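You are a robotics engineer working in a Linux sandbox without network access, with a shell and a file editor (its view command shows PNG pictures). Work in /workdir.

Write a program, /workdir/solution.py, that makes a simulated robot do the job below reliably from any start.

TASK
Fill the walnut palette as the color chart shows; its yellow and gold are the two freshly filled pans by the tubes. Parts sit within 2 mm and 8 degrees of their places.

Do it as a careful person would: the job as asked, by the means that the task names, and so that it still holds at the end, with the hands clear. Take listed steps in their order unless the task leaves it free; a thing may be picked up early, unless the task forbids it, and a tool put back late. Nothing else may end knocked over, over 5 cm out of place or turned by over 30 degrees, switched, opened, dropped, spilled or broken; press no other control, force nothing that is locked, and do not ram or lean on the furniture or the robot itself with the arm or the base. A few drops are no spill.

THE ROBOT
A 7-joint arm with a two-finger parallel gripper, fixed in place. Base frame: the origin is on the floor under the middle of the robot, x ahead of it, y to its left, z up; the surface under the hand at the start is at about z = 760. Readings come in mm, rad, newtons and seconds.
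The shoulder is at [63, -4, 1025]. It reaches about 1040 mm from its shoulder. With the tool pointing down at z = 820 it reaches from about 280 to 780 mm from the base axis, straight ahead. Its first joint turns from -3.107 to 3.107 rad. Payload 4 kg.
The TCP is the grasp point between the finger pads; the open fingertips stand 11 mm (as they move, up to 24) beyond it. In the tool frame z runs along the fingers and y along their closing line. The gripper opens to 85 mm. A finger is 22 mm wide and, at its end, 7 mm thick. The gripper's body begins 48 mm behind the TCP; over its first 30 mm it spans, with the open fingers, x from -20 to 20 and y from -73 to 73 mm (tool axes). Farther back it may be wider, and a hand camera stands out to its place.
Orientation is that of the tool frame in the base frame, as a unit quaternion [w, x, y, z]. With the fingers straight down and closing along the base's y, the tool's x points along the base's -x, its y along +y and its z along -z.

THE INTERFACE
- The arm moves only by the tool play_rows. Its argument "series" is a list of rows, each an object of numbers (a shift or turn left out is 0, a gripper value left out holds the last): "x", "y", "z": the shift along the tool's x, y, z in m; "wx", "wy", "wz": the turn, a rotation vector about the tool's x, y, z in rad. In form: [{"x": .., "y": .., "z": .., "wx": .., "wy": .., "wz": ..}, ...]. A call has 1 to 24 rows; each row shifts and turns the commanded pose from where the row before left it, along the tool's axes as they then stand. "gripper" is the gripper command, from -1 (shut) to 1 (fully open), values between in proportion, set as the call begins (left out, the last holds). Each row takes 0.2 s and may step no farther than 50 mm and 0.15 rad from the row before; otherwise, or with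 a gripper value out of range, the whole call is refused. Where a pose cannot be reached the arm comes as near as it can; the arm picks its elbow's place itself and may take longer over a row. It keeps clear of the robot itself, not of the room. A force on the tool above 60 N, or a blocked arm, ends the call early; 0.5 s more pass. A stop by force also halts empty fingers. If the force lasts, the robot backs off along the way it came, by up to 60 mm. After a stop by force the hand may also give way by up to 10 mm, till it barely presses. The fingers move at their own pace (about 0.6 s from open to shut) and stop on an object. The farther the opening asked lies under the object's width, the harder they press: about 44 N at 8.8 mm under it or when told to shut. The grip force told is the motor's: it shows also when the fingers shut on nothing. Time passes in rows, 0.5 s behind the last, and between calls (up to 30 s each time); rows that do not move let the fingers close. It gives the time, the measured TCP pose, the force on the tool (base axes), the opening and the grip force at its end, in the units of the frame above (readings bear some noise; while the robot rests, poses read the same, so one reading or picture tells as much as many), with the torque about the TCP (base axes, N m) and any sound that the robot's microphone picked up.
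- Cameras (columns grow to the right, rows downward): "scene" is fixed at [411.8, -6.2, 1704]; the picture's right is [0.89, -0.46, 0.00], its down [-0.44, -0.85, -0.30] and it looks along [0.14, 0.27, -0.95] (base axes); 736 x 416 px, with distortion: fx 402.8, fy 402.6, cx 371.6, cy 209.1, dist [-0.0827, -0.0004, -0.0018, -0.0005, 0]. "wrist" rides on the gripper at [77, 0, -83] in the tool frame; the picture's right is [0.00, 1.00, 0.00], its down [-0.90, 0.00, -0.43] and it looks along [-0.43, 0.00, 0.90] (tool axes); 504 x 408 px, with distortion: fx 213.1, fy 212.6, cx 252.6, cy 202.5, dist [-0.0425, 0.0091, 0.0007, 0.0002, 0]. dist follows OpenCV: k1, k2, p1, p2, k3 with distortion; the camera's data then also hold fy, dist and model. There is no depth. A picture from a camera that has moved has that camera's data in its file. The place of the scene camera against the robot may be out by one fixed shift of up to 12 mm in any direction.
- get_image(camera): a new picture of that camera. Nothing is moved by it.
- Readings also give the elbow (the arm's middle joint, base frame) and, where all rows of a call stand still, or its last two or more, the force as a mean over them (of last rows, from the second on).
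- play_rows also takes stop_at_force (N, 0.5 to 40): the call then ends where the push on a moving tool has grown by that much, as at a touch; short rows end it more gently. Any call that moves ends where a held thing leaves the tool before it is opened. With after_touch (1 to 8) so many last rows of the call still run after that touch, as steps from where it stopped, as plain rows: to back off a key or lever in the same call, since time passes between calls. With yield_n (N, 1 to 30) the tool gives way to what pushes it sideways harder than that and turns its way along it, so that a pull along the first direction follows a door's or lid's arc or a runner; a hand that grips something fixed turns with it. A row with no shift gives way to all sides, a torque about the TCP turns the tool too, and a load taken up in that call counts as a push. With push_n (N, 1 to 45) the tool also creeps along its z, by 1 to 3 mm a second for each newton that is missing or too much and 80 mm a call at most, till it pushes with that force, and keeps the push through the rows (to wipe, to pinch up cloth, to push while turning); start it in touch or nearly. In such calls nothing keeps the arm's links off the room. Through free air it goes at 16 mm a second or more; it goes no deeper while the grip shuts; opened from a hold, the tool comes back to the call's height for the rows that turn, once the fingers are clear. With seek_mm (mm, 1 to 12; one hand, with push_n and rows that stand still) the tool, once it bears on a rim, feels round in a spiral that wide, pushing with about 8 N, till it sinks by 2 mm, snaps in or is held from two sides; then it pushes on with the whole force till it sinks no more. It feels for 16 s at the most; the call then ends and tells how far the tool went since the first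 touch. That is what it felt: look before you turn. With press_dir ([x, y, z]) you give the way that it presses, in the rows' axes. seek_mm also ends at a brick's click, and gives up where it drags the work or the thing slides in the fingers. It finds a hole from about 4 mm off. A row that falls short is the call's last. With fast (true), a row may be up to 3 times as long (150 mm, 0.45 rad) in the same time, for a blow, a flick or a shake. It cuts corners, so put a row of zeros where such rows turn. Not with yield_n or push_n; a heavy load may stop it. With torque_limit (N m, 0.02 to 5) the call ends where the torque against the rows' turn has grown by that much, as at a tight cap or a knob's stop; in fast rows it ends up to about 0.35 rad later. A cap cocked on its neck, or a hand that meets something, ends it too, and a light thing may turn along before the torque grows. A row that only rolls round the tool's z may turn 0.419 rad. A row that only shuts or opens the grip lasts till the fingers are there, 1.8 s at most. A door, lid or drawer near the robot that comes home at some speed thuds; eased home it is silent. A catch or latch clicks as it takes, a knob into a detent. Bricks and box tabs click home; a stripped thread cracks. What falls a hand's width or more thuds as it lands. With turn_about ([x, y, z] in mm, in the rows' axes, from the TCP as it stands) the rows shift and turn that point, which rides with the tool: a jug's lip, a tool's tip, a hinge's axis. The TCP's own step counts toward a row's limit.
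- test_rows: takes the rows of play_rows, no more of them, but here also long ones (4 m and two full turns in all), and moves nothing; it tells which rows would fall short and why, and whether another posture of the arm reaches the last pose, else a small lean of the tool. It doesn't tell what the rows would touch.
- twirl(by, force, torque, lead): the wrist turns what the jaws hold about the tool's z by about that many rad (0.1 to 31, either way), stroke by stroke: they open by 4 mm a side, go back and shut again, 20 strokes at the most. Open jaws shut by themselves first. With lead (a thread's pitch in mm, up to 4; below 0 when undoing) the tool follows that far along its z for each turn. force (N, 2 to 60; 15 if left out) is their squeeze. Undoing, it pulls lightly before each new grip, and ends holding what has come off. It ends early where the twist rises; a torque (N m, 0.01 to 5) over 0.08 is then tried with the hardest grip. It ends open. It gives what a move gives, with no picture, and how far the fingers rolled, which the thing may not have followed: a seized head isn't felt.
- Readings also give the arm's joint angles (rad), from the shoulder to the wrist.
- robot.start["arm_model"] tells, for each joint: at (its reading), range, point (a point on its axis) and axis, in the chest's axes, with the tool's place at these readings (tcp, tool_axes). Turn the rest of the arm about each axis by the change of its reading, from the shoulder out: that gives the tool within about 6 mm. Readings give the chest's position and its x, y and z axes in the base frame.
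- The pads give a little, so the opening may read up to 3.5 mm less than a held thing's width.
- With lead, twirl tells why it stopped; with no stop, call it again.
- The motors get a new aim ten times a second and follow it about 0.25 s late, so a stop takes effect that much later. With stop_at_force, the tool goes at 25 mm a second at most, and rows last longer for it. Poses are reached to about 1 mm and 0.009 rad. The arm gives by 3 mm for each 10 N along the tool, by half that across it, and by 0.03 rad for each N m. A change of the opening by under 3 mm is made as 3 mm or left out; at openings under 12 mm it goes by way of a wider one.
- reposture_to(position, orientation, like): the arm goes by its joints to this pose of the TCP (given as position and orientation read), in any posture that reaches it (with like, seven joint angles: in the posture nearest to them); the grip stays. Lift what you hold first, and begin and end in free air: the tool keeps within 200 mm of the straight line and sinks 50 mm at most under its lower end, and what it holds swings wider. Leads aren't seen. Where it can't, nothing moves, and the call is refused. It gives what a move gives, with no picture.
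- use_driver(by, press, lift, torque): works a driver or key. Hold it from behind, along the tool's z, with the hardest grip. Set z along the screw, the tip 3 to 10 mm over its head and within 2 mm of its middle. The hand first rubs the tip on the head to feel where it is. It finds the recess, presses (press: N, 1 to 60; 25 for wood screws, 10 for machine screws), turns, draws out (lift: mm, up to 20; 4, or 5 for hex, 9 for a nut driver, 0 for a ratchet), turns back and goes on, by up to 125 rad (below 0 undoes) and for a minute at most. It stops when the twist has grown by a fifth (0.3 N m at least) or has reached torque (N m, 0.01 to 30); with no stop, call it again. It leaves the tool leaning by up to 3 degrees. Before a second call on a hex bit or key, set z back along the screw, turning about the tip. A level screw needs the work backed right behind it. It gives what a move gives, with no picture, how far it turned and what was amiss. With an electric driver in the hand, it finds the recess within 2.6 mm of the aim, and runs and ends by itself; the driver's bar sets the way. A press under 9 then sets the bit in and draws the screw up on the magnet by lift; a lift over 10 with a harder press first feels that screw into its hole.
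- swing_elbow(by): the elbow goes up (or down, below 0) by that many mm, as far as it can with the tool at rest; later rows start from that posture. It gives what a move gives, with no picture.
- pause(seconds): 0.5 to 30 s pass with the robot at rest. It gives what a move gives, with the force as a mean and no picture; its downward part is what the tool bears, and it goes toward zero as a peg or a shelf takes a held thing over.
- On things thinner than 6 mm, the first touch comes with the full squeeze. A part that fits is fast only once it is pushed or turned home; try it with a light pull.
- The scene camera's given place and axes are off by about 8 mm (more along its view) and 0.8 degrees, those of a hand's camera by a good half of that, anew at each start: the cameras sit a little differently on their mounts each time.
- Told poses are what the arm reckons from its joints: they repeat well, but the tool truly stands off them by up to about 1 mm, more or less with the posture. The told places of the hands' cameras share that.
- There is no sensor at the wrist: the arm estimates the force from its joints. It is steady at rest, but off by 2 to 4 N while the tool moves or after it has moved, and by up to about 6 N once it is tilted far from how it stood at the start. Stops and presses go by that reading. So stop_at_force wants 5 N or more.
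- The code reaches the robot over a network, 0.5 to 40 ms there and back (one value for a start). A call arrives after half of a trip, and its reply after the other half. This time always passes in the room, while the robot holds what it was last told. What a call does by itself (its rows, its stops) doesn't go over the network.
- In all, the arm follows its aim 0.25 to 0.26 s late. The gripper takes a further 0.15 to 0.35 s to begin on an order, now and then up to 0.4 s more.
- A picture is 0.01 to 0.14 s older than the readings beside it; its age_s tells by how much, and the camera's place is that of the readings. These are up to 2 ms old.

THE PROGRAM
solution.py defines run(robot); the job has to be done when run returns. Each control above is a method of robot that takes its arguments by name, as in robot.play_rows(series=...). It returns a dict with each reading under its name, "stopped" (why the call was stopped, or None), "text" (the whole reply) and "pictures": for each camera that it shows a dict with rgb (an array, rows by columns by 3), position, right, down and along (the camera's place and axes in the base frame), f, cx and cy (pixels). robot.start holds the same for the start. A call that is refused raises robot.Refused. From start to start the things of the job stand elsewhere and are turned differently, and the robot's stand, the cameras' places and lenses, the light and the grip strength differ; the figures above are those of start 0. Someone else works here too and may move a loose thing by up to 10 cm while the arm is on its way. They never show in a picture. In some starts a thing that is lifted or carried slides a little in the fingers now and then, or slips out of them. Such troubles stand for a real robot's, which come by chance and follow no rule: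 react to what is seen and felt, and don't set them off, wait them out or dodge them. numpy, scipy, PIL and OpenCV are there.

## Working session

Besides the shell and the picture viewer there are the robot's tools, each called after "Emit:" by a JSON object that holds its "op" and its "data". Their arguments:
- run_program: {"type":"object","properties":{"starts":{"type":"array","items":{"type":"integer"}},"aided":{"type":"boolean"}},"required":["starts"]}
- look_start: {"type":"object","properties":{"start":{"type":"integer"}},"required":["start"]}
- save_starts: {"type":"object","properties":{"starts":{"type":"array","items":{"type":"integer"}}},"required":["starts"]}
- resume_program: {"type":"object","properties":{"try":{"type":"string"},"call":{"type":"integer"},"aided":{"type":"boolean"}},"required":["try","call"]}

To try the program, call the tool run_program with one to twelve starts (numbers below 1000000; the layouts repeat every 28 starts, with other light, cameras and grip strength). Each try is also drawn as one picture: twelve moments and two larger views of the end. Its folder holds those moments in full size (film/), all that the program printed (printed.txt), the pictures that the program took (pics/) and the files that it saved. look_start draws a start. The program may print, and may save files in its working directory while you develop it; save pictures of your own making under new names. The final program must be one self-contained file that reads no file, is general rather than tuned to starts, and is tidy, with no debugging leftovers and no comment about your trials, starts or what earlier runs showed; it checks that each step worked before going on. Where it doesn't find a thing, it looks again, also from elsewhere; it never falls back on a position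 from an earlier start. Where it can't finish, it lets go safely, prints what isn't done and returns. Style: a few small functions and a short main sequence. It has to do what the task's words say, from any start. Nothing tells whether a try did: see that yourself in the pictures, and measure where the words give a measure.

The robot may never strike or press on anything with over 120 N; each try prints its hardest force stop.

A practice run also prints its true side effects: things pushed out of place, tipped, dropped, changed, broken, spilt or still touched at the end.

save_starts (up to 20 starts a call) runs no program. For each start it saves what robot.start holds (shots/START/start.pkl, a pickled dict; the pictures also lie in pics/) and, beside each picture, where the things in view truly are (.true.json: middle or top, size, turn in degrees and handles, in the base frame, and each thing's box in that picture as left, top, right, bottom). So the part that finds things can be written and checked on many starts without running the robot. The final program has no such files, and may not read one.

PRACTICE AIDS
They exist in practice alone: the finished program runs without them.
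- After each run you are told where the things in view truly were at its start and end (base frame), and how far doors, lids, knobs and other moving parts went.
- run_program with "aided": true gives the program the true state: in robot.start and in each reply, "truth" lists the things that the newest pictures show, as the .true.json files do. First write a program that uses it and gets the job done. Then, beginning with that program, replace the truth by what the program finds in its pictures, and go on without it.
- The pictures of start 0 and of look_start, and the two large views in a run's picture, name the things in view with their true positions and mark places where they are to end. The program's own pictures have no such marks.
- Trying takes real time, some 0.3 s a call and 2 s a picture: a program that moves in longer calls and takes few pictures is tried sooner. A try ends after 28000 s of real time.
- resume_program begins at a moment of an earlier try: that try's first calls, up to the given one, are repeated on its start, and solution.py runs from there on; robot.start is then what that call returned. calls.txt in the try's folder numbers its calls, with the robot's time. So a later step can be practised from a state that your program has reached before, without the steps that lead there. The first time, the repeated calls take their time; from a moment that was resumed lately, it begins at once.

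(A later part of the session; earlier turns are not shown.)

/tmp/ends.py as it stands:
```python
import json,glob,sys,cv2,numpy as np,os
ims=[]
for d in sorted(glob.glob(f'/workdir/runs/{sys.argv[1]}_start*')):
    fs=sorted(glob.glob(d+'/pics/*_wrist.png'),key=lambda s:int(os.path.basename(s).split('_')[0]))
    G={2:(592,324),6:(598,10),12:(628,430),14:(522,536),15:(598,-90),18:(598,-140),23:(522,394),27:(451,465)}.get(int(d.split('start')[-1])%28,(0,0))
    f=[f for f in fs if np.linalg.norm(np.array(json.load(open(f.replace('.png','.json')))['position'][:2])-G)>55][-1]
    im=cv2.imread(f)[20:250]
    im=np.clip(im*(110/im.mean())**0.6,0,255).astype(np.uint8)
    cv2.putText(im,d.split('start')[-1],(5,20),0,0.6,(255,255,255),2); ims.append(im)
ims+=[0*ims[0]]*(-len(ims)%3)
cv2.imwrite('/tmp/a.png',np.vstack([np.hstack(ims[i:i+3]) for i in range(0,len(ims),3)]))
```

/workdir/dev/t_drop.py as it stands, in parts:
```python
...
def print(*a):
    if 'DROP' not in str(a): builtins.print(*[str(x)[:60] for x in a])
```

Emit:
{"op": "run_program", "data": {"starts": [9810,9811,9813,9816,9817,9819,9820,9821,9822,9824,9825,9826]}}

```text
start 9810: the program ran to its end; ended at 766 s after 570 calls; force stops 0; side effects: none; picture: runs/072_start9810/film.png
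truly, at the start (base frame, mm): arylide yellow deep half pan middle [586.0, 24.0, 765.0], turned 148.0 degrees; quinacridone gold half pan middle [570.0, -17.0, 765.0], turned 5.0 degrees; scarlet half pan middle [504.0, -278.0, 770.0], turned -113.0 degrees; rose half pan middle [404.0, 105.0, 771.0], turned -3.0 degrees; violet half pan middle [484.0, -375.0, 771.0], turned 117.0 degrees; cobalt half pan middle [339.0, -242.0, 771.0], turned -17.0 degrees; olive half pan middle [468.0, 150.0, 771.0], turned 9.0 degrees; slate half pan middle [338.0, 60.0, 771.0], turned 2.0 degrees; lemon whole pan middle [359.0, -370.0, 771.0], turned 69.0 degrees; orange whole pan middle [485.0, 115.0, 771.0], turned -1.0 degrees; crimson whole pan middle [404.0, -260.0, 771.0], turned 3.0 degrees; prussian whole pan middle [420.0, 151.0, 771.0], turned 41.0 degrees; turquoise whole pan middle [308.0, -347.0, 771.0], turned 22.0 degrees; emerald whole pan middle [287.0, 83.0, 770.0], turned 82.0 degrees; chestnut whole pan middle [468.0, 60.0, 771.0], turned -9.0 degrees; black whole pan middle [404.0, -305.0, 771.0], turned 9.0 degrees
truly, at the end (base frame, mm): arylide yellow deep half pan middle [474.0, 1.0, 782.0], turned 0.0 degrees; quinacridone gold half pan middle [474.0, -22.0, 782.0], turned 0.0 degrees; scarlet half pan middle [474.0, -43.0, 782.0], turned -180.0 degrees; rose half pan middle [474.0, -65.0, 782.0], turned -179.0 degrees; violet half pan middle [475.0, -87.0, 782.0], turned 0.0 degrees; cobalt half pan middle [474.0, -109.0, 782.0], turned 180.0 degrees; olive half pan middle [474.0, -131.0, 782.0], turned -1.0 degrees; slate half pan middle [475.0, -153.0, 782.0], turned 0.0 degrees; lemon whole pan middle [434.0, 1.0, 782.0], turned 0.0 degrees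; orange whole pan middle [434.0, -21.0, 782.0], turned 180.0 degrees; crimson whole pan middle [434.0, -43.0, 782.0], turned 0.0 degrees; prussian whole pan middle [435.0, -65.0, 782.0], turned 0.0 degrees; turquoise whole pan middle [434.0, -87.0, 782.0], turned 0.0 degrees; emerald whole pan middle [434.0, -110.0, 782.0], turned 180.0 degrees; chestnut whole pan middle [434.0, -131.0, 782.0], turned -1.0 degrees; black whole pan middle [434.0, -153.0, 782.0], turned -180.0 degrees
buff: its outline is not clear
The palette is filled.

start 9811: the program ran to its end; ended at 706 s after 517 calls; force stops 0; side effects: none; picture: runs/072_start9811/film.png
truly, at the start (base frame, mm): arylide yellow deep half pan middle [453.0, 373.0, 765.0], turned -113.0 degrees; quinacridone gold half pan middle [524.0, 306.0, 765.0], turned 132.0 degrees; scarlet half pan middle [585.0, 147.0, 771.0], turned 46.0 degrees; rose half pan middle [282.0, 360.0, 771.0], turned 42.0 degrees; violet half pan middle [646.0, 64.0, 771.0], turned 100.0 degrees; cobalt half pan middle [494.0, 55.0, 771.0], turned 43.0 degrees; olive half pan middle [307.0, 458.0, 771.0], turned -85.0 degrees; slate half pan middle [233.0, 257.0, 771.0], turned 60.0 degrees; lemon whole pan middle [595.0, 13.0, 771.0], turned 16.0 degrees; orange whole pan middle [356.0, 434.0, 769.0], turned 57.0 degrees; crimson whole pan middle [551.0, 117.0, 771.0], turned -53.0 degrees; prussian whole pan middle [230.0, 408.0, 771.0], turned -136.0 degrees; turquoise whole pan middle [542.0, 33.0, 771.0], turned -116.0 degrees; emerald whole pan middle [220.0, 333.0, 771.0], turned 135.0 degrees; chestnut whole pan middle [349.0, 362.0, 771.0], turned -165.0 degrees; black whole pan middle [572.0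, 70.0, 771.0], turned 54.0 degrees
truly, at the end (base frame, mm): arylide yellow deep half pan middle [404.0, 336.0, 782.0], turned -135.0 degrees; quinacridone gold half pan middle [420.0, 321.0, 782.0], turned 45.0 degrees; scarlet half pan middle [436.0, 305.0, 782.0], turned 45.0 degrees; rose half pan middle [451.0, 289.0, 782.0], turned -135.0 degrees; violet half pan middle [467.0, 274.0, 782.0], turned 45.0 degrees; cobalt half pan middle [484.0, 258.0, 782.0], turned -135.0 degrees; olive half pan middle [499.0, 242.0, 782.0], turned 45.0 degrees; slate half pan middle [514.0, 227.0, 782.0], turned -135.0 degrees; lemon whole pan middle [376.0, 308.0, 782.0], turned 45.0 degrees; orange whole pan middle [392.0, 292.0, 782.0], turned -135.0 degrees; crimson whole pan middle [407.0, 277.0, 782.0], turned -135.0 degrees; prussian whole pan middle [423.0, 261.0, 782.0], turned 44.0 degrees; turquoise whole pan middle [439.0, 245.0, 782.0], turned -135.0 degrees; emerald whole pan middle [455.0, 230.0, 782.0], turned -135.0 degrees; chestnut whole pan middle [470.0, 214.0, 782.0], turned -135.0 degrees; black whole pan middle [485.0, 199.0, 782.0], turned -135.0 degrees
emerald: a move fell short (stopped in row 7: the held thing left the tool; the commanded pose is now the measured one)
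The palette is filled.

start 9813: the program ran to its end; ended at 683 s after 517 calls; force stops 0; side effects: none; picture: runs/072_start9813/film.png
truly, at the start (base frame, mm): arylide yellow deep half pan middle [512.0, 418.0, 765.0], turned 25.0 degrees; quinacridone gold half pan middle [535.0, 324.0, 765.0], turned 26.0 degrees; scarlet half pan middle [621.0, 112.0, 771.0], turned 46.0 degrees; rose half pan middle [288.0, 293.0, 771.0], turned -125.0 degrees; violet half pan middle [712.0, 19.0, 765.0], turned 41.0 degrees; cobalt half pan middle [467.0, 1.0, 768.0], turned 144.0 degrees; olive half pan middle [317.0, 386.0, 771.0], turned -123.0 degrees; slate half pan middle [303.0, 246.0, 771.0], turned 47.0 degrees; lemon whole pan middle [622.0, -30.0, 771.0], turned -118.0 degrees; orange whole pan middle [370.0, 401.0, 771.0], turned -48.0 degrees; crimson whole pan middle [576.0, 67.0, 771.0], turned 48.0 degrees; prussian whole pan middle [258.0, 323.0, 771.0], turned -48.0 degrees; turquoise whole pan middle [561.0, -12.0, 771.0], turned 37.0 degrees; emerald whole pan middle [238.0, 279.0, 771.0], turned -113.0 degrees; chestnut whole pan middle [394.0, 338.0, 771.0], turned 36.0 degrees; black whole pan middle [607.0, 35.0, 771.0], turned 54.0 degrees
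truly, at the end (base frame, mm): arylide yellow deep half pan middle [440.0, 301.0, 782.0], turned -134.0 degrees; quinacridone gold half pan middle [456.0, 286.0, 782.0], turned -134.0 degrees; scarlet half pan middle [471.0, 270.0, 782.0], turned 45.0 degrees; rose half pan middle [487.0, 255.0, 782.0], turned -135.0 degrees; violet half pan middle [503.0, 238.0, 782.0], turned 46.0 degrees; cobalt half pan middle [518.0, 223.0, 782.0], turned -134.0 degrees; olive half pan middle [534.0, 208.0, 782.0], turned 46.0 degrees; slate half pan middle [550.0, 192.0, 782.0], turned -134.0 degrees; lemon whole pan middle [411.0, 272.0, 782.0], turned -135.0 degrees; orange whole pan middle [428.0, 257.0, 782.0], turned -134.0 degrees; crimson whole pan middle [443.0, 242.0, 782.0], turned 46.0 degrees; prussian whole pan middle [458.0, 226.0, 782.0], turned -134.0 degrees; turquoise whole pan middle [474.0, 210.0, 782.0], turned 46.0 degrees; emerald whole pan middle [490.0, 194.0, 782.0], turned 45.0 degrees; chestnut whole pan middle [506.0, 179.0, 782.0], turned 46.0 degrees; black whole pan middle [521.0, 164.0, 782.0], turned -134.0 degrees
The palette is filled.

start 9816: the program ran to its end; ended at 665 s after 500 calls; force stops 0; side effects: none; picture: runs/072_start9816/film.png
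truly, at the start (base frame, mm): arylide yellow deep half pan middle [541.0, -162.0, 765.0], turned 176.0 degrees; quinacridone gold half pan middle [560.0, -11.0, 765.0], turned 14.0 degrees; scarlet half pan middle [446.0, -310.0, 771.0], turned 66.0 degrees; rose half pan middle [404.0, 55.0, 771.0], turned -3.0 degrees; violet half pan middle [509.0, -415.0, 771.0], turned -142.0 degrees; cobalt half pan middle [287.0, -335.0, 770.0], turned 107.0 degrees; olive half pan middle [468.0, 100.0, 771.0], turned 9.0 degrees; slate half pan middle [323.0, 1.0, 771.0], turned 177.0 degrees; lemon whole pan middle [427.0, -417.0, 771.0], turned -1.0 degrees; orange whole pan middle [468.0, 55.0, 771.0], turned -3.0 degrees; crimson whole pan middle [404.0, -310.0, 771.0], turned 3.0 degrees; prussian whole pan middle [387.0, 119.0, 771.0], turned 117.0 degrees; turquoise whole pan middle [323.0, -384.0, 771.0], turned -50.0 degrees; emerald whole pan middle [316.0, 64.0, 771.0], turned 155.0 degrees; chestnut whole pan middle [491.0, 15.0, 771.0], turned 163.0 degrees; black whole pan middle [404.0, -355.0, 771.0], turned 9.0 degrees
truly, at the end (base frame, mm): arylide yellow deep half pan middle [474.0, -49.0, 782.0], turned 178.0 degrees; quinacridone gold half pan middle [474.0, -71.0, 782.0], turned -1.0 degrees; scarlet half pan middle [474.0, -93.0, 782.0], turned 0.0 degrees; rose half pan middle [474.0, -115.0, 782.0], turned -180.0 degrees; violet half pan middle [474.0, -137.0, 782.0], turned -180.0 degrees; cobalt half pan middle [474.0, -160.0, 782.0], turned 180.0 degrees; olive half pan middle [473.0, -181.0, 782.0], turned 0.0 degrees; slate half pan middle [475.0, -203.0, 782.0], turned 180.0 degrees; lemon whole pan middle [434.0, -49.0, 782.0],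 turned 0.0 degrees; orange whole pan middle [434.0, -71.0, 782.0], turned 180.0 degrees; crimson whole pan middle [433.0, -94.0, 782.0], turned 0.0 degrees; prussian whole pan middle [434.0, -115.0, 782.0], turned -1.0 degrees; turquoise whole pan middle [434.0, -137.0, 782.0], turned -1.0 degrees; emerald whole pan middle [434.0, -159.0, 782.0], turned 179.0 degrees; chestnut whole pan middle [433.0, -182.0, 782.0], turned 179.0 degrees; black whole pan middle [434.0, -203.0, 782.0], turned 179.0 degrees
The palette is filled.

start 9817: the program ran to its end; ended at 668 s after 504 calls; force stops 0; side effects: none; picture: runs/072_start9817/film.png
truly, at the start (base frame, mm): arylide yellow deep half pan middle [517.0, 408.0, 765.0], turned 132.0 degrees; quinacridone gold half pan middle [533.0, 367.0, 765.0], turned 95.0 degrees; scarlet half pan middle [640.0, 145.0, 771.0], turned -164.0 degrees; rose half pan middle [353.0, 360.0, 771.0], turned 42.0 degrees; violet half pan middle [720.0, 84.0, 771.0], turned 43.0 degrees; cobalt half pan middle [581.0, 77.0, 771.0], turned 135.0 degrees; olive half pan middle [366.0, 437.0, 771.0], turned 54.0 degrees; slate half pan middle [366.0, 297.0, 771.0], turned 105.0 degrees; lemon whole pan middle [718.0, 26.0, 769.0], turned -85.0 degrees; orange whole pan middle [398.0, 405.0, 771.0], turned 42.0 degrees; crimson whole pan middle [611.0, 102.0, 771.0], turned 48.0 degrees; prussian whole pan middle [321.0, 392.0, 771.0], turned 38.0 degrees; turquoise whole pan middle [552.0, 2.0, 771.0], turned 93.0 degrees; emerald whole pan middle [277.0, 273.0, 770.0], turned 43.0 degrees; chestnut whole pan middle [430.0, 374.0, 771.0], turned 36.0 degrees; black whole pan middle [643.0, 70.0, 771.0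], turned 54.0 degrees
truly, at the end (base frame, mm): arylide yellow deep half pan middle [475.0, 336.0, 782.0], turned 45.0 degrees; quinacridone gold half pan middle [491.0, 321.0, 782.0], turned 45.0 degrees; scarlet half pan middle [506.0, 305.0, 782.0], turned -136.0 degrees; rose half pan middle [523.0, 290.0, 782.0], turned -135.0 degrees; violet half pan middle [538.0, 274.0, 782.0], turned 45.0 degrees; cobalt half pan middle [554.0, 258.0, 782.0], turned -135.0 degrees; olive half pan middle [569.0, 242.0, 782.0], turned 45.0 degrees; slate half pan middle [585.0, 227.0, 782.0], turned -135.0 degrees; lemon whole pan middle [447.0, 308.0, 782.0], turned -135.0 degrees; orange whole pan middle [463.0, 292.0, 782.0], turned -135.0 degrees; crimson whole pan middle [479.0, 276.0, 782.0], turned 45.0 degrees; prussian whole pan middle [494.0, 261.0, 782.0], turned -135.0 degrees; turquoise whole pan middle [509.0, 245.0, 782.0], turned 45.0 degrees; emerald whole pan middle [525.0, 230.0, 782.0], turned 45.0 degrees; chestnut whole pan middle [541.0, 214.0, 782.0], turned 45.0 degrees; black whole pan middle [556.0, 199.0, 782.0], turned -136.0 degrees
The palette is filled.

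start 9819: the program ran to its end; ended at 715 s after 524 calls; force stops 0; side effects: none; picture: runs/072_start9819/film.png
truly, at the start (base frame, mm): arylide yellow deep half pan middle [551.0, -50.0, 765.0], turned 9.0 degrees; quinacridone gold half pan middle [552.0, 43.0, 765.0], turned -6.0 degrees; scarlet half pan middle [510.0, -247.0, 765.0], turned 90.0 degrees; rose half pan middle [404.0, 105.0, 771.0], turned -3.0 degrees; violet half pan middle [472.0, -390.0, 768.0], turned 104.0 degrees; cobalt half pan middle [331.0, -234.0, 771.0], turned -41.0 degrees; olive half pan middle [499.0, 170.0, 771.0], turned -122.0 degrees; slate half pan middle [310.0, 65.0, 771.0], turned -63.0 degrees; lemon whole pan middle [404.0, -350.0, 771.0], turned 3.0 degrees; orange whole pan middle [468.0, 105.0, 771.0], turned -3.0 degrees; crimson whole pan middle [404.0, -260.0, 771.0], turned 3.0 degrees; prussian whole pan middle [354.0, 145.0, 771.0], turned 26.0 degrees; turquoise whole pan middle [280.0, -331.0, 769.0], turned -138.0 degrees; emerald whole pan middle [338.0, 105.0, 771.0], turned 6.0 degrees; chestnut whole pan middle [450.0, 66.0, 771.0], turned 83.0 degrees; black whole pan middle [404.0, -305.0, 771.0], turned 9.0 degrees
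truly, at the end (base frame, mm): arylide yellow deep half pan middle [474.0, 1.0, 782.0], turned 1.0 degrees; quinacridone gold half pan middle [474.0, -21.0, 782.0], turned -180.0 degrees; scarlet half pan middle [474.0, -43.0, 782.0], turned -1.0 degrees; rose half pan middle [474.0, -64.0, 782.0], turned 179.0 degrees; violet half pan middle [474.0, -87.0, 782.0], turned 180.0 degrees; cobalt half pan middle [474.0, -109.0, 782.0], turned -180.0 degrees; olive half pan middle [474.0, -132.0, 782.0], turned 0.0 degrees; slate half pan middle [475.0, -153.0, 782.0], turned 0.0 degrees; lemon whole pan middle [434.0, 1.0, 782.0], turned 0.0 degrees; orange whole pan middle [435.0, -21.0, 782.0], turned 180.0 degrees; crimson whole pan middle [434.0, -43.0, 782.0], turned 0.0 degrees; prussian whole pan middle [434.0, -65.0, 782.0], turned -180.0 degrees; turquoise whole pan middle [434.0, -87.0, 782.0], turned 1.0 degrees; emerald whole pan middle [434.0, -109.0, 782.0], turned 1.0 degrees; chestnut whole pan middle [434.0, -131.0, 782.0], turned 180.0 degrees; black whole pan middle [434.0, -153.0, 782.0], turned -179.0 degrees
The palette is filled.

start 9820: the program ran to its end; ended at 685 s after 509 calls; force stops 0; side effects: none; picture: runs/072_start9820/film.png
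truly, at the start (base frame, mm): arylide yellow deep half pan middle [522.0, 447.0, 765.0], turned -117.0 degrees; quinacridone gold half pan middle [588.0, 404.0, 765.0], turned 80.0 degrees; scarlet half pan middle [656.0, 218.0, 771.0], turned 46.0 degrees; rose half pan middle [348.0, 411.0, 771.0], turned 105.0 degrees; violet half pan middle [761.0, 139.0, 768.0], turned -11.0 degrees; cobalt half pan middle [564.0, 126.0, 771.0], turned 43.0 degrees; olive half pan middle [336.0, 526.0, 770.0], turned 8.0 degrees; slate half pan middle [338.0, 352.0, 771.0], turned 47.0 degrees; lemon whole pan middle [638.0, 77.0, 771.0], turned 36.0 degrees; orange whole pan middle [398.0, 476.0, 771.0], turned 42.0 degrees; crimson whole pan middle [611.0, 173.0, 771.0], turned 48.0 degrees; prussian whole pan middle [306.0, 462.0, 771.0], turned 28.0 degrees; turquoise whole pan middle [581.0, 82.0, 771.0], turned -131.0 degrees; emerald whole pan middle [253.0, 372.0, 771.0], turned -23.0 degrees; chestnut whole pan middle [430.0, 444.0, 771.0], turned 36.0 degrees; black whole pan middle [643.0, 141.0, 771.0], turned 54.0 degrees
truly, at the end (base frame, mm): arylide yellow deep half pan middle [476.0, 407.0, 782.0], turned -136.0 degrees; quinacridone gold half pan middle [491.0, 391.0, 782.0], turned 44.0 degrees; scarlet half pan middle [507.0, 375.0, 782.0], turned 44.0 degrees; rose half pan middle [522.0, 360.0, 782.0], turned 44.0 degrees; violet half pan middle [538.0, 344.0, 782.0], turned 45.0 degrees; cobalt half pan middle [553.0, 329.0, 782.0], turned -135.0 degrees; olive half pan middle [569.0, 313.0, 782.0], turned 45.0 degrees; slate half pan middle [585.0, 298.0, 782.0], turned 45.0 degrees; lemon whole pan middle [447.0, 378.0, 782.0], turned 45.0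 degrees; orange whole pan middle [463.0, 363.0, 782.0], turned -135.0 degrees; crimson whole pan middle [478.0, 347.0, 782.0], turned 44.0 degrees; prussian whole pan middle [494.0, 332.0, 782.0], turned -135.0 degrees; turquoise whole pan middle [510.0, 316.0, 782.0], turned -136.0 degrees; emerald whole pan middle [525.0, 300.0, 782.0], turned 45.0 degrees; chestnut whole pan middle [541.0, 285.0, 782.0], turned 44.0 degrees; black whole pan middle [556.0, 269.0, 782.0], turned -136.0 degrees
The palette is filled.

start 9821: the program ran to its end; ended at 684 s after 504 calls; force stops 0; side effects: none; picture: runs/072_start9821/film.png
truly, at the start (base frame, mm): arylide yellow deep half pan middle [492.0, 338.0, 765.0], turned 41.0 degrees; quinacridone gold half pan middle [540.0, 310.0, 765.0], turned -162.0 degrees; scarlet half pan middle [656.0, 77.0, 771.0], turned 46.0 degrees; rose half pan middle [353.0, 289.0, 771.0], turned 42.0 degrees; violet half pan middle [758.0, 2.0, 769.0], turned 159.0 degrees; cobalt half pan middle [566.0, -27.0, 771.0], turned -30.0 degrees; olive half pan middle [382.0, 381.0, 771.0], turned 84.0 degrees; slate half pan middle [305.0, 165.0, 768.0], turned -146.0 degrees; lemon whole pan middle [656.0, -74.0, 771.0], turned -102.0 degrees; orange whole pan middle [398.0, 335.0, 771.0], turned 42.0 degrees; crimson whole pan middle [611.0, 31.0, 771.0], turned 48.0 degrees; prussian whole pan middle [294.0, 287.0, 771.0], turned 24.0 degrees; turquoise whole pan middle [596.0, -47.0, 771.0], turned 37.0 degrees; emerald whole pan middle [275.0, 237.0, 771.0], turned -77.0 degrees; chestnut whole pan middle [430.0, 303.0, 771.0], turned 36.0 degrees; black whole pan middle [643.0, 0.0, 771.0], turned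 54.0 degrees
truly, at the end (base frame, mm): arylide yellow deep half pan middle [475.0, 266.0, 782.0], turned 45.0 degrees; quinacridone gold half pan middle [491.0, 250.0, 782.0], turned 45.0 degrees; scarlet half pan middle [507.0, 234.0, 782.0], turned 45.0 degrees; rose half pan middle [523.0, 219.0, 782.0], turned -134.0 degrees; violet half pan middle [538.0, 203.0, 782.0], turned -135.0 degrees; cobalt half pan middle [554.0, 188.0, 782.0], turned 45.0 degrees; olive half pan middle [569.0, 173.0, 782.0], turned -135.0 degrees; slate half pan middle [585.0, 156.0, 782.0], turned 45.0 degrees; lemon whole pan middle [448.0, 237.0, 782.0], turned -135.0 degrees; orange whole pan middle [463.0, 221.0, 782.0], turned -135.0 degrees; crimson whole pan middle [479.0, 206.0, 782.0], turned 45.0 degrees; prussian whole pan middle [494.0, 190.0, 782.0], turned -135.0 degrees; turquoise whole pan middle [510.0, 174.0, 782.0], turned 45.0 degrees; emerald whole pan middle [525.0, 159.0, 782.0], turned 45.0 degrees; chestnut whole pan middle [541.0, 144.0, 782.0], turned 45.0 degrees; black whole pan middle [556.0, 129.0, 782.0], turned -135.0 degrees
The palette is filled.

start 9822: the program ran to its end; ended at 694 s after 510 calls; force stops 0; side effects: none; picture: runs/072_start9822/film.png
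truly, at the start (base frame, mm): arylide yellow deep half pan middle [542.0, 17.0, 765.0], turned 140.0 degrees; quinacridone gold half pan middle [562.0, -94.0, 765.0], turned -120.0 degrees; scarlet half pan middle [468.0, -260.0, 771.0], turned 1.0 degrees; rose half pan middle [404.0, 105.0, 771.0], turned -3.0 degrees; violet half pan middle [468.0, -350.0, 771.0], turned -2.0 degrees; cobalt half pan middle [358.0, -290.0, 771.0], turned 62.0 degrees; olive half pan middle [504.0, 176.0, 770.0], turned -4.0 degrees; slate half pan middle [338.0, 60.0, 771.0], turned 2.0 degrees; lemon whole pan middle [404.0, -350.0, 771.0], turned 3.0 degrees; orange whole pan middle [453.0, 133.0, 771.0], turned 8.0 degrees; crimson whole pan middle [404.0, -260.0, 771.0], turned 3.0 degrees; prussian whole pan middle [404.0, 150.0, 771.0], turned -7.0 degrees; turquoise whole pan middle [318.0, -324.0, 771.0], turned -83.0 degrees; emerald whole pan middle [281.0, 124.0, 769.0], turned 119.0 degrees; chestnut whole pan middle [472.0, 90.0, 771.0], turned -63.0 degrees; black whole pan middle [404.0, -305.0, 771.0], turned 9.0 degrees
truly, at the end (base frame, mm): arylide yellow deep half pan middle [473.0, 1.0, 782.0], turned -1.0 degrees; quinacridone gold half pan middle [474.0, -21.0, 782.0], turned 180.0 degrees; scarlet half pan middle [474.0, -43.0, 782.0], turned 1.0 degrees; rose half pan middle [474.0, -65.0, 782.0], turned -179.0 degrees; violet half pan middle [474.0, -87.0, 782.0], turned 1.0 degrees; cobalt half pan middle [474.0, -109.0, 782.0], turned -179.0 degrees; olive half pan middle [474.0, -132.0, 782.0], turned 0.0 degrees; slate half pan middle [474.0, -153.0, 782.0], turned 0.0 degrees; lemon whole pan middle [434.0, 1.0, 782.0], turned 0.0 degrees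; orange whole pan middle [433.0, -21.0, 782.0], turned 180.0 degrees; crimson whole pan middle [433.0, -43.0, 782.0], turned 0.0 degrees; prussian whole pan middle [433.0, -65.0, 782.0], turned 180.0 degrees; turquoise whole pan middle [434.0, -87.0, 782.0], turned -180.0 degrees; emerald whole pan middle [434.0, -109.0, 782.0], turned 180.0 degrees; chestnut whole pan middle [434.0, -131.0, 782.0], turned 0.0 degrees; black whole pan middle [434.0, -154.0, 782.0], turned 180.0 degrees
The palette is filled.

start 9824: the program ran to its end; ended at 683 s after 499 calls; force stops 0; side effects: none; picture: runs/072_start9824/film.png
truly, at the start (base frame, mm): arylide yellow deep half pan middle [547.0, 430.0, 765.0], turned -169.0 degrees; quinacridone gold half pan middle [586.0, 398.0, 765.0], turned 105.0 degrees; scarlet half pan middle [691.0, 193.0, 771.0], turned -51.0 degrees; rose half pan middle [388.0, 395.0, 771.0], turned 42.0 degrees; violet half pan middle [755.0, 119.0, 771.0], turned 43.0 degrees; cobalt half pan middle [575.0, 53.0, 771.0], turned -12.0 degrees; olive half pan middle [371.0, 475.0, 771.0], turned 172.0 degrees; slate half pan middle [373.0, 317.0, 771.0], turned 47.0 degrees; lemon whole pan middle [698.0, 3.0, 769.0], turned -11.0 degrees; orange whole pan middle [433.0, 441.0, 771.0], turned 42.0 degrees; crimson whole pan middle [646.0, 137.0, 771.0], turned 48.0 degrees; prussian whole pan middle [356.0, 427.0, 771.0], turned 38.0 degrees; turquoise whole pan middle [631.0, 59.0, 771.0], turned 37.0 degrees; emerald whole pan middle [313.0, 313.0, 771.0], turned -49.0 degrees; chestnut whole pan middle [465.0, 409.0, 771.0], turned 36.0 degrees; black whole pan middle [678.0, 105.0, 771.0], turned 54.0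 degrees
truly, at the end (base frame, mm): arylide yellow deep half pan middle [511.0, 372.0, 782.0], turned 45.0 degrees; quinacridone gold half pan middle [526.0, 356.0, 782.0], turned 45.0 degrees; scarlet half pan middle [542.0, 341.0, 782.0], turned -135.0 degrees; rose half pan middle [557.0, 325.0, 782.0], turned -134.0 degrees; violet half pan middle [573.0, 309.0, 782.0], turned -135.0 degrees; cobalt half pan middle [589.0, 294.0, 782.0], turned 45.0 degrees; olive half pan middle [604.0, 278.0, 782.0], turned -135.0 degrees; slate half pan middle [620.0, 262.0, 782.0], turned -135.0 degrees; lemon whole pan middle [482.0, 342.0, 782.0], turned 45.0 degrees; orange whole pan middle [498.0, 327.0, 782.0], turned -135.0 degrees; crimson whole pan middle [514.0, 312.0, 782.0], turned 45.0 degrees; prussian whole pan middle [529.0, 297.0, 782.0], turned -135.0 degrees; turquoise whole pan middle [544.0, 281.0, 782.0], turned 45.0 degrees; emerald whole pan middle [560.0, 265.0, 782.0], turned 45.0 degrees; chestnut whole pan middle [575.0, 250.0, 782.0], turned 45.0 degrees; black whole pan middle [591.0, 234.0, 782.0], turned -136.0 degrees
The palette is filled.

start 9825: the program ran to its end; ended at 692 s after 504 calls; force stops 0; side effects: none; picture: runs/072_start9825/film.png
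truly, at the start (base frame, mm): arylide yellow deep half pan middle [538.0, 301.0, 765.0], turned -67.0 degrees; quinacridone gold half pan middle [477.0, 401.0, 765.0], turned 15.0 degrees; scarlet half pan middle [615.0, 163.0, 771.0], turned 142.0 degrees; rose half pan middle [282.0, 360.0, 771.0], turned 42.0 degrees; violet half pan middle [651.0, 34.0, 769.0], turned -120.0 degrees; cobalt half pan middle [457.0, 45.0, 771.0], turned -159.0 degrees; olive half pan middle [283.0, 411.0, 771.0], turned 136.0 degrees; slate half pan middle [266.0, 247.0, 771.0], turned 109.0 degrees; lemon whole pan middle [604.0, 38.0, 771.0], turned 48.0 degrees; orange whole pan middle [327.0, 405.0, 771.0], turned 42.0 degrees; crimson whole pan middle [540.0, 102.0, 771.0], turned 48.0 degrees; prussian whole pan middle [250.0, 392.0, 771.0], turned 38.0 degrees; turquoise whole pan middle [515.0, -29.0, 771.0], turned -102.0 degrees; emerald whole pan middle [199.0, 286.0, 771.0], turned 0.0 degrees; chestnut whole pan middle [359.0, 373.0, 771.0], turned 36.0 degrees; black whole pan middle [572.0, 70.0, 771.0], turned 54.0 degrees
truly, at the end (base frame, mm): arylide yellow deep half pan middle [405.0, 336.0, 782.0], turned -135.0 degrees; quinacridone gold half pan middle [420.0, 321.0, 782.0], turned -135.0 degrees; scarlet half pan middle [437.0, 305.0, 782.0], turned 45.0 degrees; rose half pan middle [452.0, 290.0, 782.0], turned -135.0 degrees; violet half pan middle [467.0, 274.0, 782.0], turned -136.0 degrees; cobalt half pan middle [483.0, 258.0, 782.0], turned 45.0 degrees; olive half pan middle [499.0, 243.0, 782.0], turned -135.0 degrees; slate half pan middle [514.0, 226.0, 782.0], turned -135.0 degrees; lemon whole pan middle [377.0, 307.0, 782.0],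 turned 44.0 degrees; orange whole pan middle [392.0, 292.0, 782.0], turned -135.0 degrees; crimson whole pan middle [408.0, 277.0, 782.0], turned 45.0 degrees; prussian whole pan middle [424.0, 261.0, 782.0], turned -135.0 degrees; turquoise whole pan middle [439.0, 246.0, 782.0], turned -135.0 degrees; emerald whole pan middle [455.0, 230.0, 782.0], turned 45.0 degrees; chestnut whole pan middle [470.0, 214.0, 782.0], turned 45.0 degrees; black whole pan middle [486.0, 199.0, 782.0], turned -135.0 degrees
The palette is filled.

start 9826: the program ran to its end; ended at 720 s after 542 calls; force stops 0; side effects: none; picture: runs/072_start9826/film.png
truly, at the start (base frame, mm): arylide yellow deep half pan middle [477.0, 427.0, 765.0], turned 83.0 degrees; quinacridone gold half pan middle [425.0, 477.0, 765.0], turned 105.0 degrees; scarlet half pan middle [573.0, 275.0, 771.0], turned 173.0 degrees; rose half pan middle [247.0, 466.0, 771.0], turned 42.0 degrees; violet half pan middle [598.0, 191.0, 771.0], turned 77.0 degrees; cobalt half pan middle [446.0, 110.0, 771.0], turned 121.0 degrees; olive half pan middle [247.0, 578.0, 770.0], turned 20.0 degrees; slate half pan middle [232.0, 388.0, 771.0], turned 47.0 degrees; lemon whole pan middle [606.0, 130.0, 769.0], turned 147.0 degrees; orange whole pan middle [280.0, 528.0, 771.0], turned -152.0 degrees; crimson whole pan middle [505.0, 208.0, 771.0], turned 48.0 degrees; prussian whole pan middle [188.0, 523.0, 769.0], turned -11.0 degrees; turquoise whole pan middle [490.0, 130.0, 771.0], turned 37.0 degrees; emerald whole pan middle [183.0, 404.0, 771.0], turned 157.0 degrees; chestnut whole pan middle [337.0, 487.0, 771.0], turned -121.0 degrees; black whole pan middle [537.0,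 176.0, 771.0], turned 54.0 degrees
truly, at the end (base frame, mm): arylide yellow deep half pan middle [369.0, 442.0, 782.0], turned 45.0 degrees; quinacridone gold half pan middle [385.0, 426.0, 782.0], turned 46.0 degrees; scarlet half pan middle [401.0, 410.0, 782.0], turned 45.0 degrees; rose half pan middle [416.0, 396.0, 782.0], turned -135.0 degrees; violet half pan middle [432.0, 381.0, 782.0], turned 45.0 degrees; cobalt half pan middle [448.0, 364.0, 782.0], turned -136.0 degrees; olive half pan middle [464.0, 349.0, 782.0], turned 45.0 degrees; slate half pan middle [479.0, 333.0, 782.0], turned 45.0 degrees; lemon whole pan middle [341.0, 414.0, 782.0], turned -135.0 degrees; orange whole pan middle [356.0, 398.0, 782.0], turned 45.0 degrees; crimson whole pan middle [372.0, 383.0, 782.0], turned 45.0 degrees; prussian whole pan middle [388.0, 367.0, 782.0], turned -135.0 degrees; turquoise whole pan middle [404.0, 352.0, 782.0], turned 45.0 degrees; emerald whole pan middle [420.0, 336.0, 782.0], turned -135.0 degrees; chestnut whole pan middle [434.0, 321.0, 782.0], turned -134.0 degrees; black whole pan middle [451.0, 305.0, 782.0], turned -134.0 degrees
The palette is filled.
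```

```bash
cd /workdir && cmp solution.py final_v4.py && echo same && python3 /tmp/ends.py 072; ls -la /tmp/a.png; wc -l solution.py
```

```text
same
-rw-r--r-- 1 agent agent 2150013 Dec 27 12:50 /tmp/a.png
1540 solution.py
```

View /tmp/a.png

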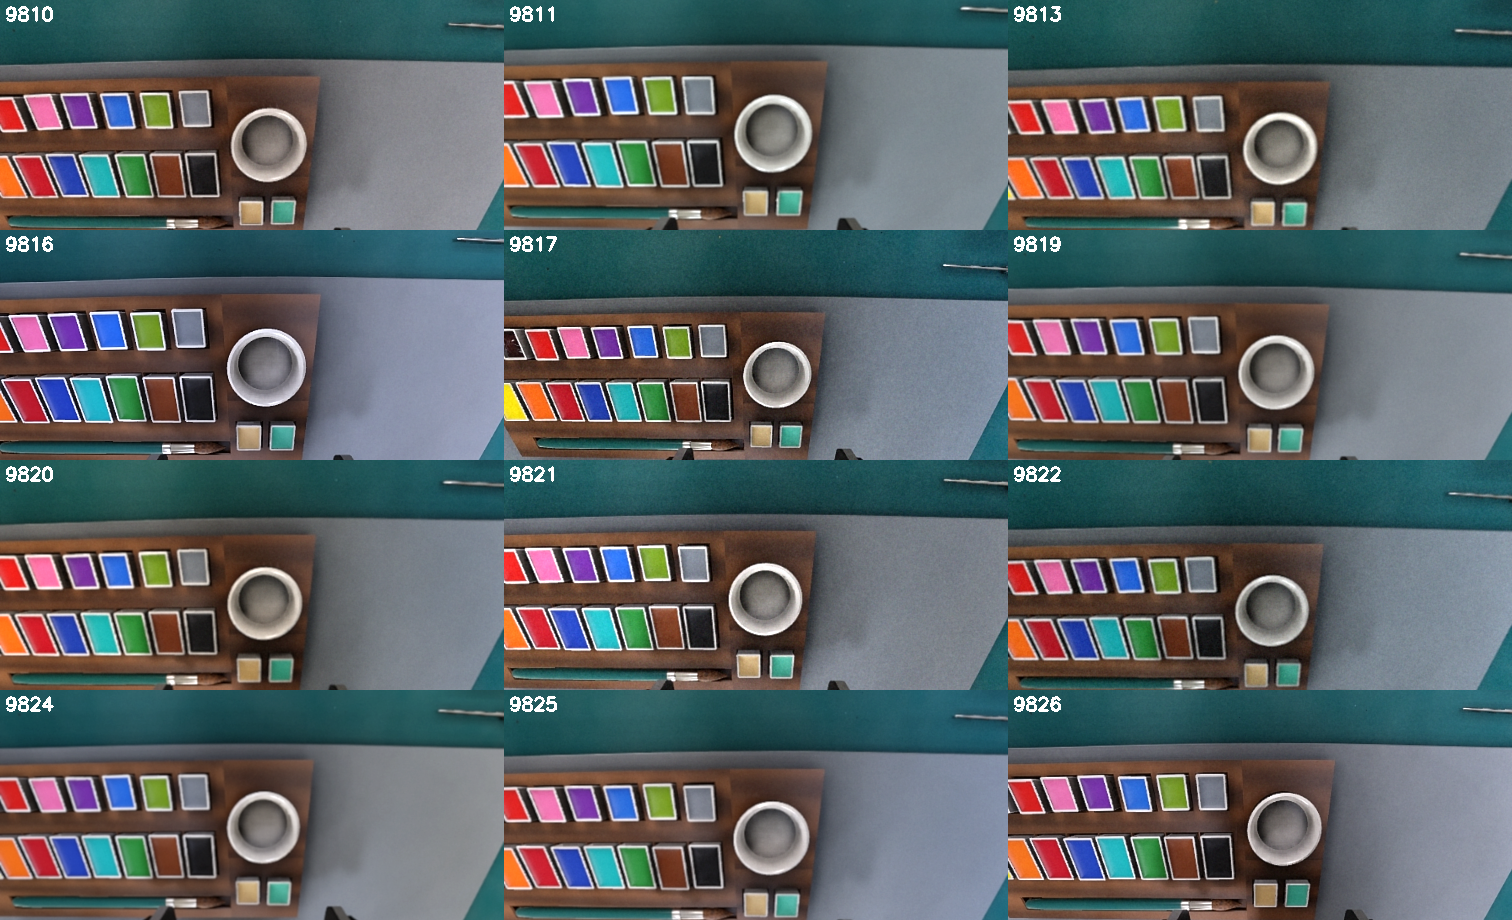

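```bash
cd /workdir && cat /tmp/ends.py; ls; ls -d */*072* *072* 2>/dev/null | head -20
```

```text
import json,glob,sys,cv2,numpy as np,os
ims=[]
for d in sorted(glob.glob(f'/workdir/runs/{sys.argv[1]}_start*')):
    fs=sorted(glob.glob(d+'/pics/*_wrist.png'),key=lambda s:int(os.path.basename(s).split('_')[0]))
    G={2:(592,324),6:(598,10),12:(628,430),14:(522,536),15:(598,-90),18:(598,-140),23:(522,394),27:(451,465)}.get(int(d.split('start')[-1])%28,(0,0))
    f=[f for f in fs if np.linalg.norm(np.array(json.load(open(f.replace('.png','.json')))['position'][:2])-G)>55][-1]
    im=cv2.imread(f)[20:250]
    im=np.clip(im*(110/im.mean())**0.6,0,255).astype(np.uint8)
    cv2.putText(im,d.split('start')[-1],(5,20),0,0.6,(255,255,255),2); ims.append(im)
ims+=[0*ims[0]]*(-len(ims)%3)
cv2.imwrite('/tmp/a.png',np.vstack([np.hstack(ims[i:i+3]) for i in range(0,len(ims),3)]))
dev
dev_bak1
dev_bak2
dev_bak3
dev_bak4
dev_bak5
dev_bak6
dev_bak7
dev_bak8
final_v1.py
final_v2.py
final_v3.py
final_v4.py
pics
runs
shots
solution.py
start0
runs/072_start9810
runs/072_start9811
runs/072_start9813
runs/072_start9816
runs/072_start9817
runs/072_start9819
runs/072_start9820
runs/072_start9821
runs/072_start9822
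runs/072_start9824
runs/072_start9825
runs/072_start9826
```

```bash
cd /workdir && ls runs/072_start9817 runs/072_start9817/film; ls runs/072_start9817/pics | head -8; ls runs/072_start9817/pics | grep scene; cat runs/072_start9817/printed.txt; ls /tmp/*.py
```

```text
runs/072_start9817:
calls.txt
film
film.png
pics
printed.txt
solution.py

runs/072_start9817/film:
00_0s.png
01_28s.png
02_70s.png
03_96s.png
04_124s.png
05_173s.png
06_216s.png
07_299s.png
08_370s.png
09_456s.png
10_624s.png
11_668s.png
000_scene.json
000_scene.png
000_wrist.json
000_wrist.png
004_wrist.json
004_wrist.png
007_wrist.json
007_wrist.png
000_scene.json
000_scene.png
The palette is filled.
/tmp/a.py
/tmp/b.py
/tmp/b1.py
/tmp/c1.py
/tmp/d1.py
/tmp/d2.py
/tmp/e1.py
/tmp/e10.py
/tmp/e2.py
/tmp/e3.py
/tmp/e4.py
/tmp/e5.py
/tmp/e6.py
/tmp/e7.py
/tmp/e8.py
/tmp/e9.py
/tmp/emp.py
/tmp/ends.py
/tmp/ev.py
/tmp/m.py
/tmp/m1.py
/tmp/m2.py
/tmp/m3.py
/tmp/m4.py
/tmp/m5.py
/tmp/m6.py
/tmp/m7.py
/tmp/m8.py
/tmp/m9.py
/tmp/mkstep.py
/tmp/p4_nudge.py
/tmp/pairs.py
/tmp/plan.py
/tmp/pp.py
/tmp/pp2.py
/tmp/r1.py
/tmp/r10.py
/tmp/r11.py
/tmp/r2.py
/tmp/r3.py
/tmp/r4.py
/tmp/r5.py
/tmp/r6.py
/tmp/r7.py
/tmp/r8.py
/tmp/r9.py
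/tmp/s1.py
/tmp/s10.py
/tmp/s11.py
/tmp/s12.py
/tmp/s2.py
/tmp/s3.py
/tmp/s4.py
/tmp/s5.py
/tmp/s6.py
/tmp/s7.py
/tmp/s8.py
/tmp/s9.py
/tmp/seq.py
/tmp/show.py
/tmp/t.py
/tmp/w1.py
/tmp/w2.py
/tmp/x1.py
/tmp/x2.py
/tmp/x3.py
/tmp/x4.py
/tmp/x5.py
/tmp/x6.py
/tmp/y1.py
/tmp/y2.py
/tmp/y3.py
/tmp/y4.py
/tmp/y5.py
/tmp/y6.py
/tmp/z1.py
/tmp/z2.py
/tmp/z3.py
/tmp/z4.py
/tmp/z5.py
/tmp/z6.py
```

```bash
cd /workdir && cat > /tmp/se.py <<'E'
import glob,cv2,numpy as np
ds=sorted(glob.glob('/workdir/runs/072_start*'))
for k in range(3):
    rows=[]
    for d in ds[4*k:4*k+4]:
        fs=sorted(glob.glob(d+'/film/*.png'))
        a,b=cv2.imread(fs[0]),cv2.imread(fs[-1])
        r=np.hstack([a,b]); cv2.putText(r,d.split('start')[-1],(5,20),0,0.6,(255,255,255),2); rows.append(r)
    cv2.imwrite(f'/tmp/se{k}.png',np.vstack(rows)); print(np.vstack(rows).shape)
E
python3 /tmp/se.py; for d in runs/071_start* runs/072_start*; do cmp -s $d/solution.py solution.py && echo -n "same "; done; echo
```

```text
(1600, 1280, 3)
(1600, 1280, 3)
(1600, 1280, 3)
same same same same same same same same same same same same same same same same same same same same same same same same 
```

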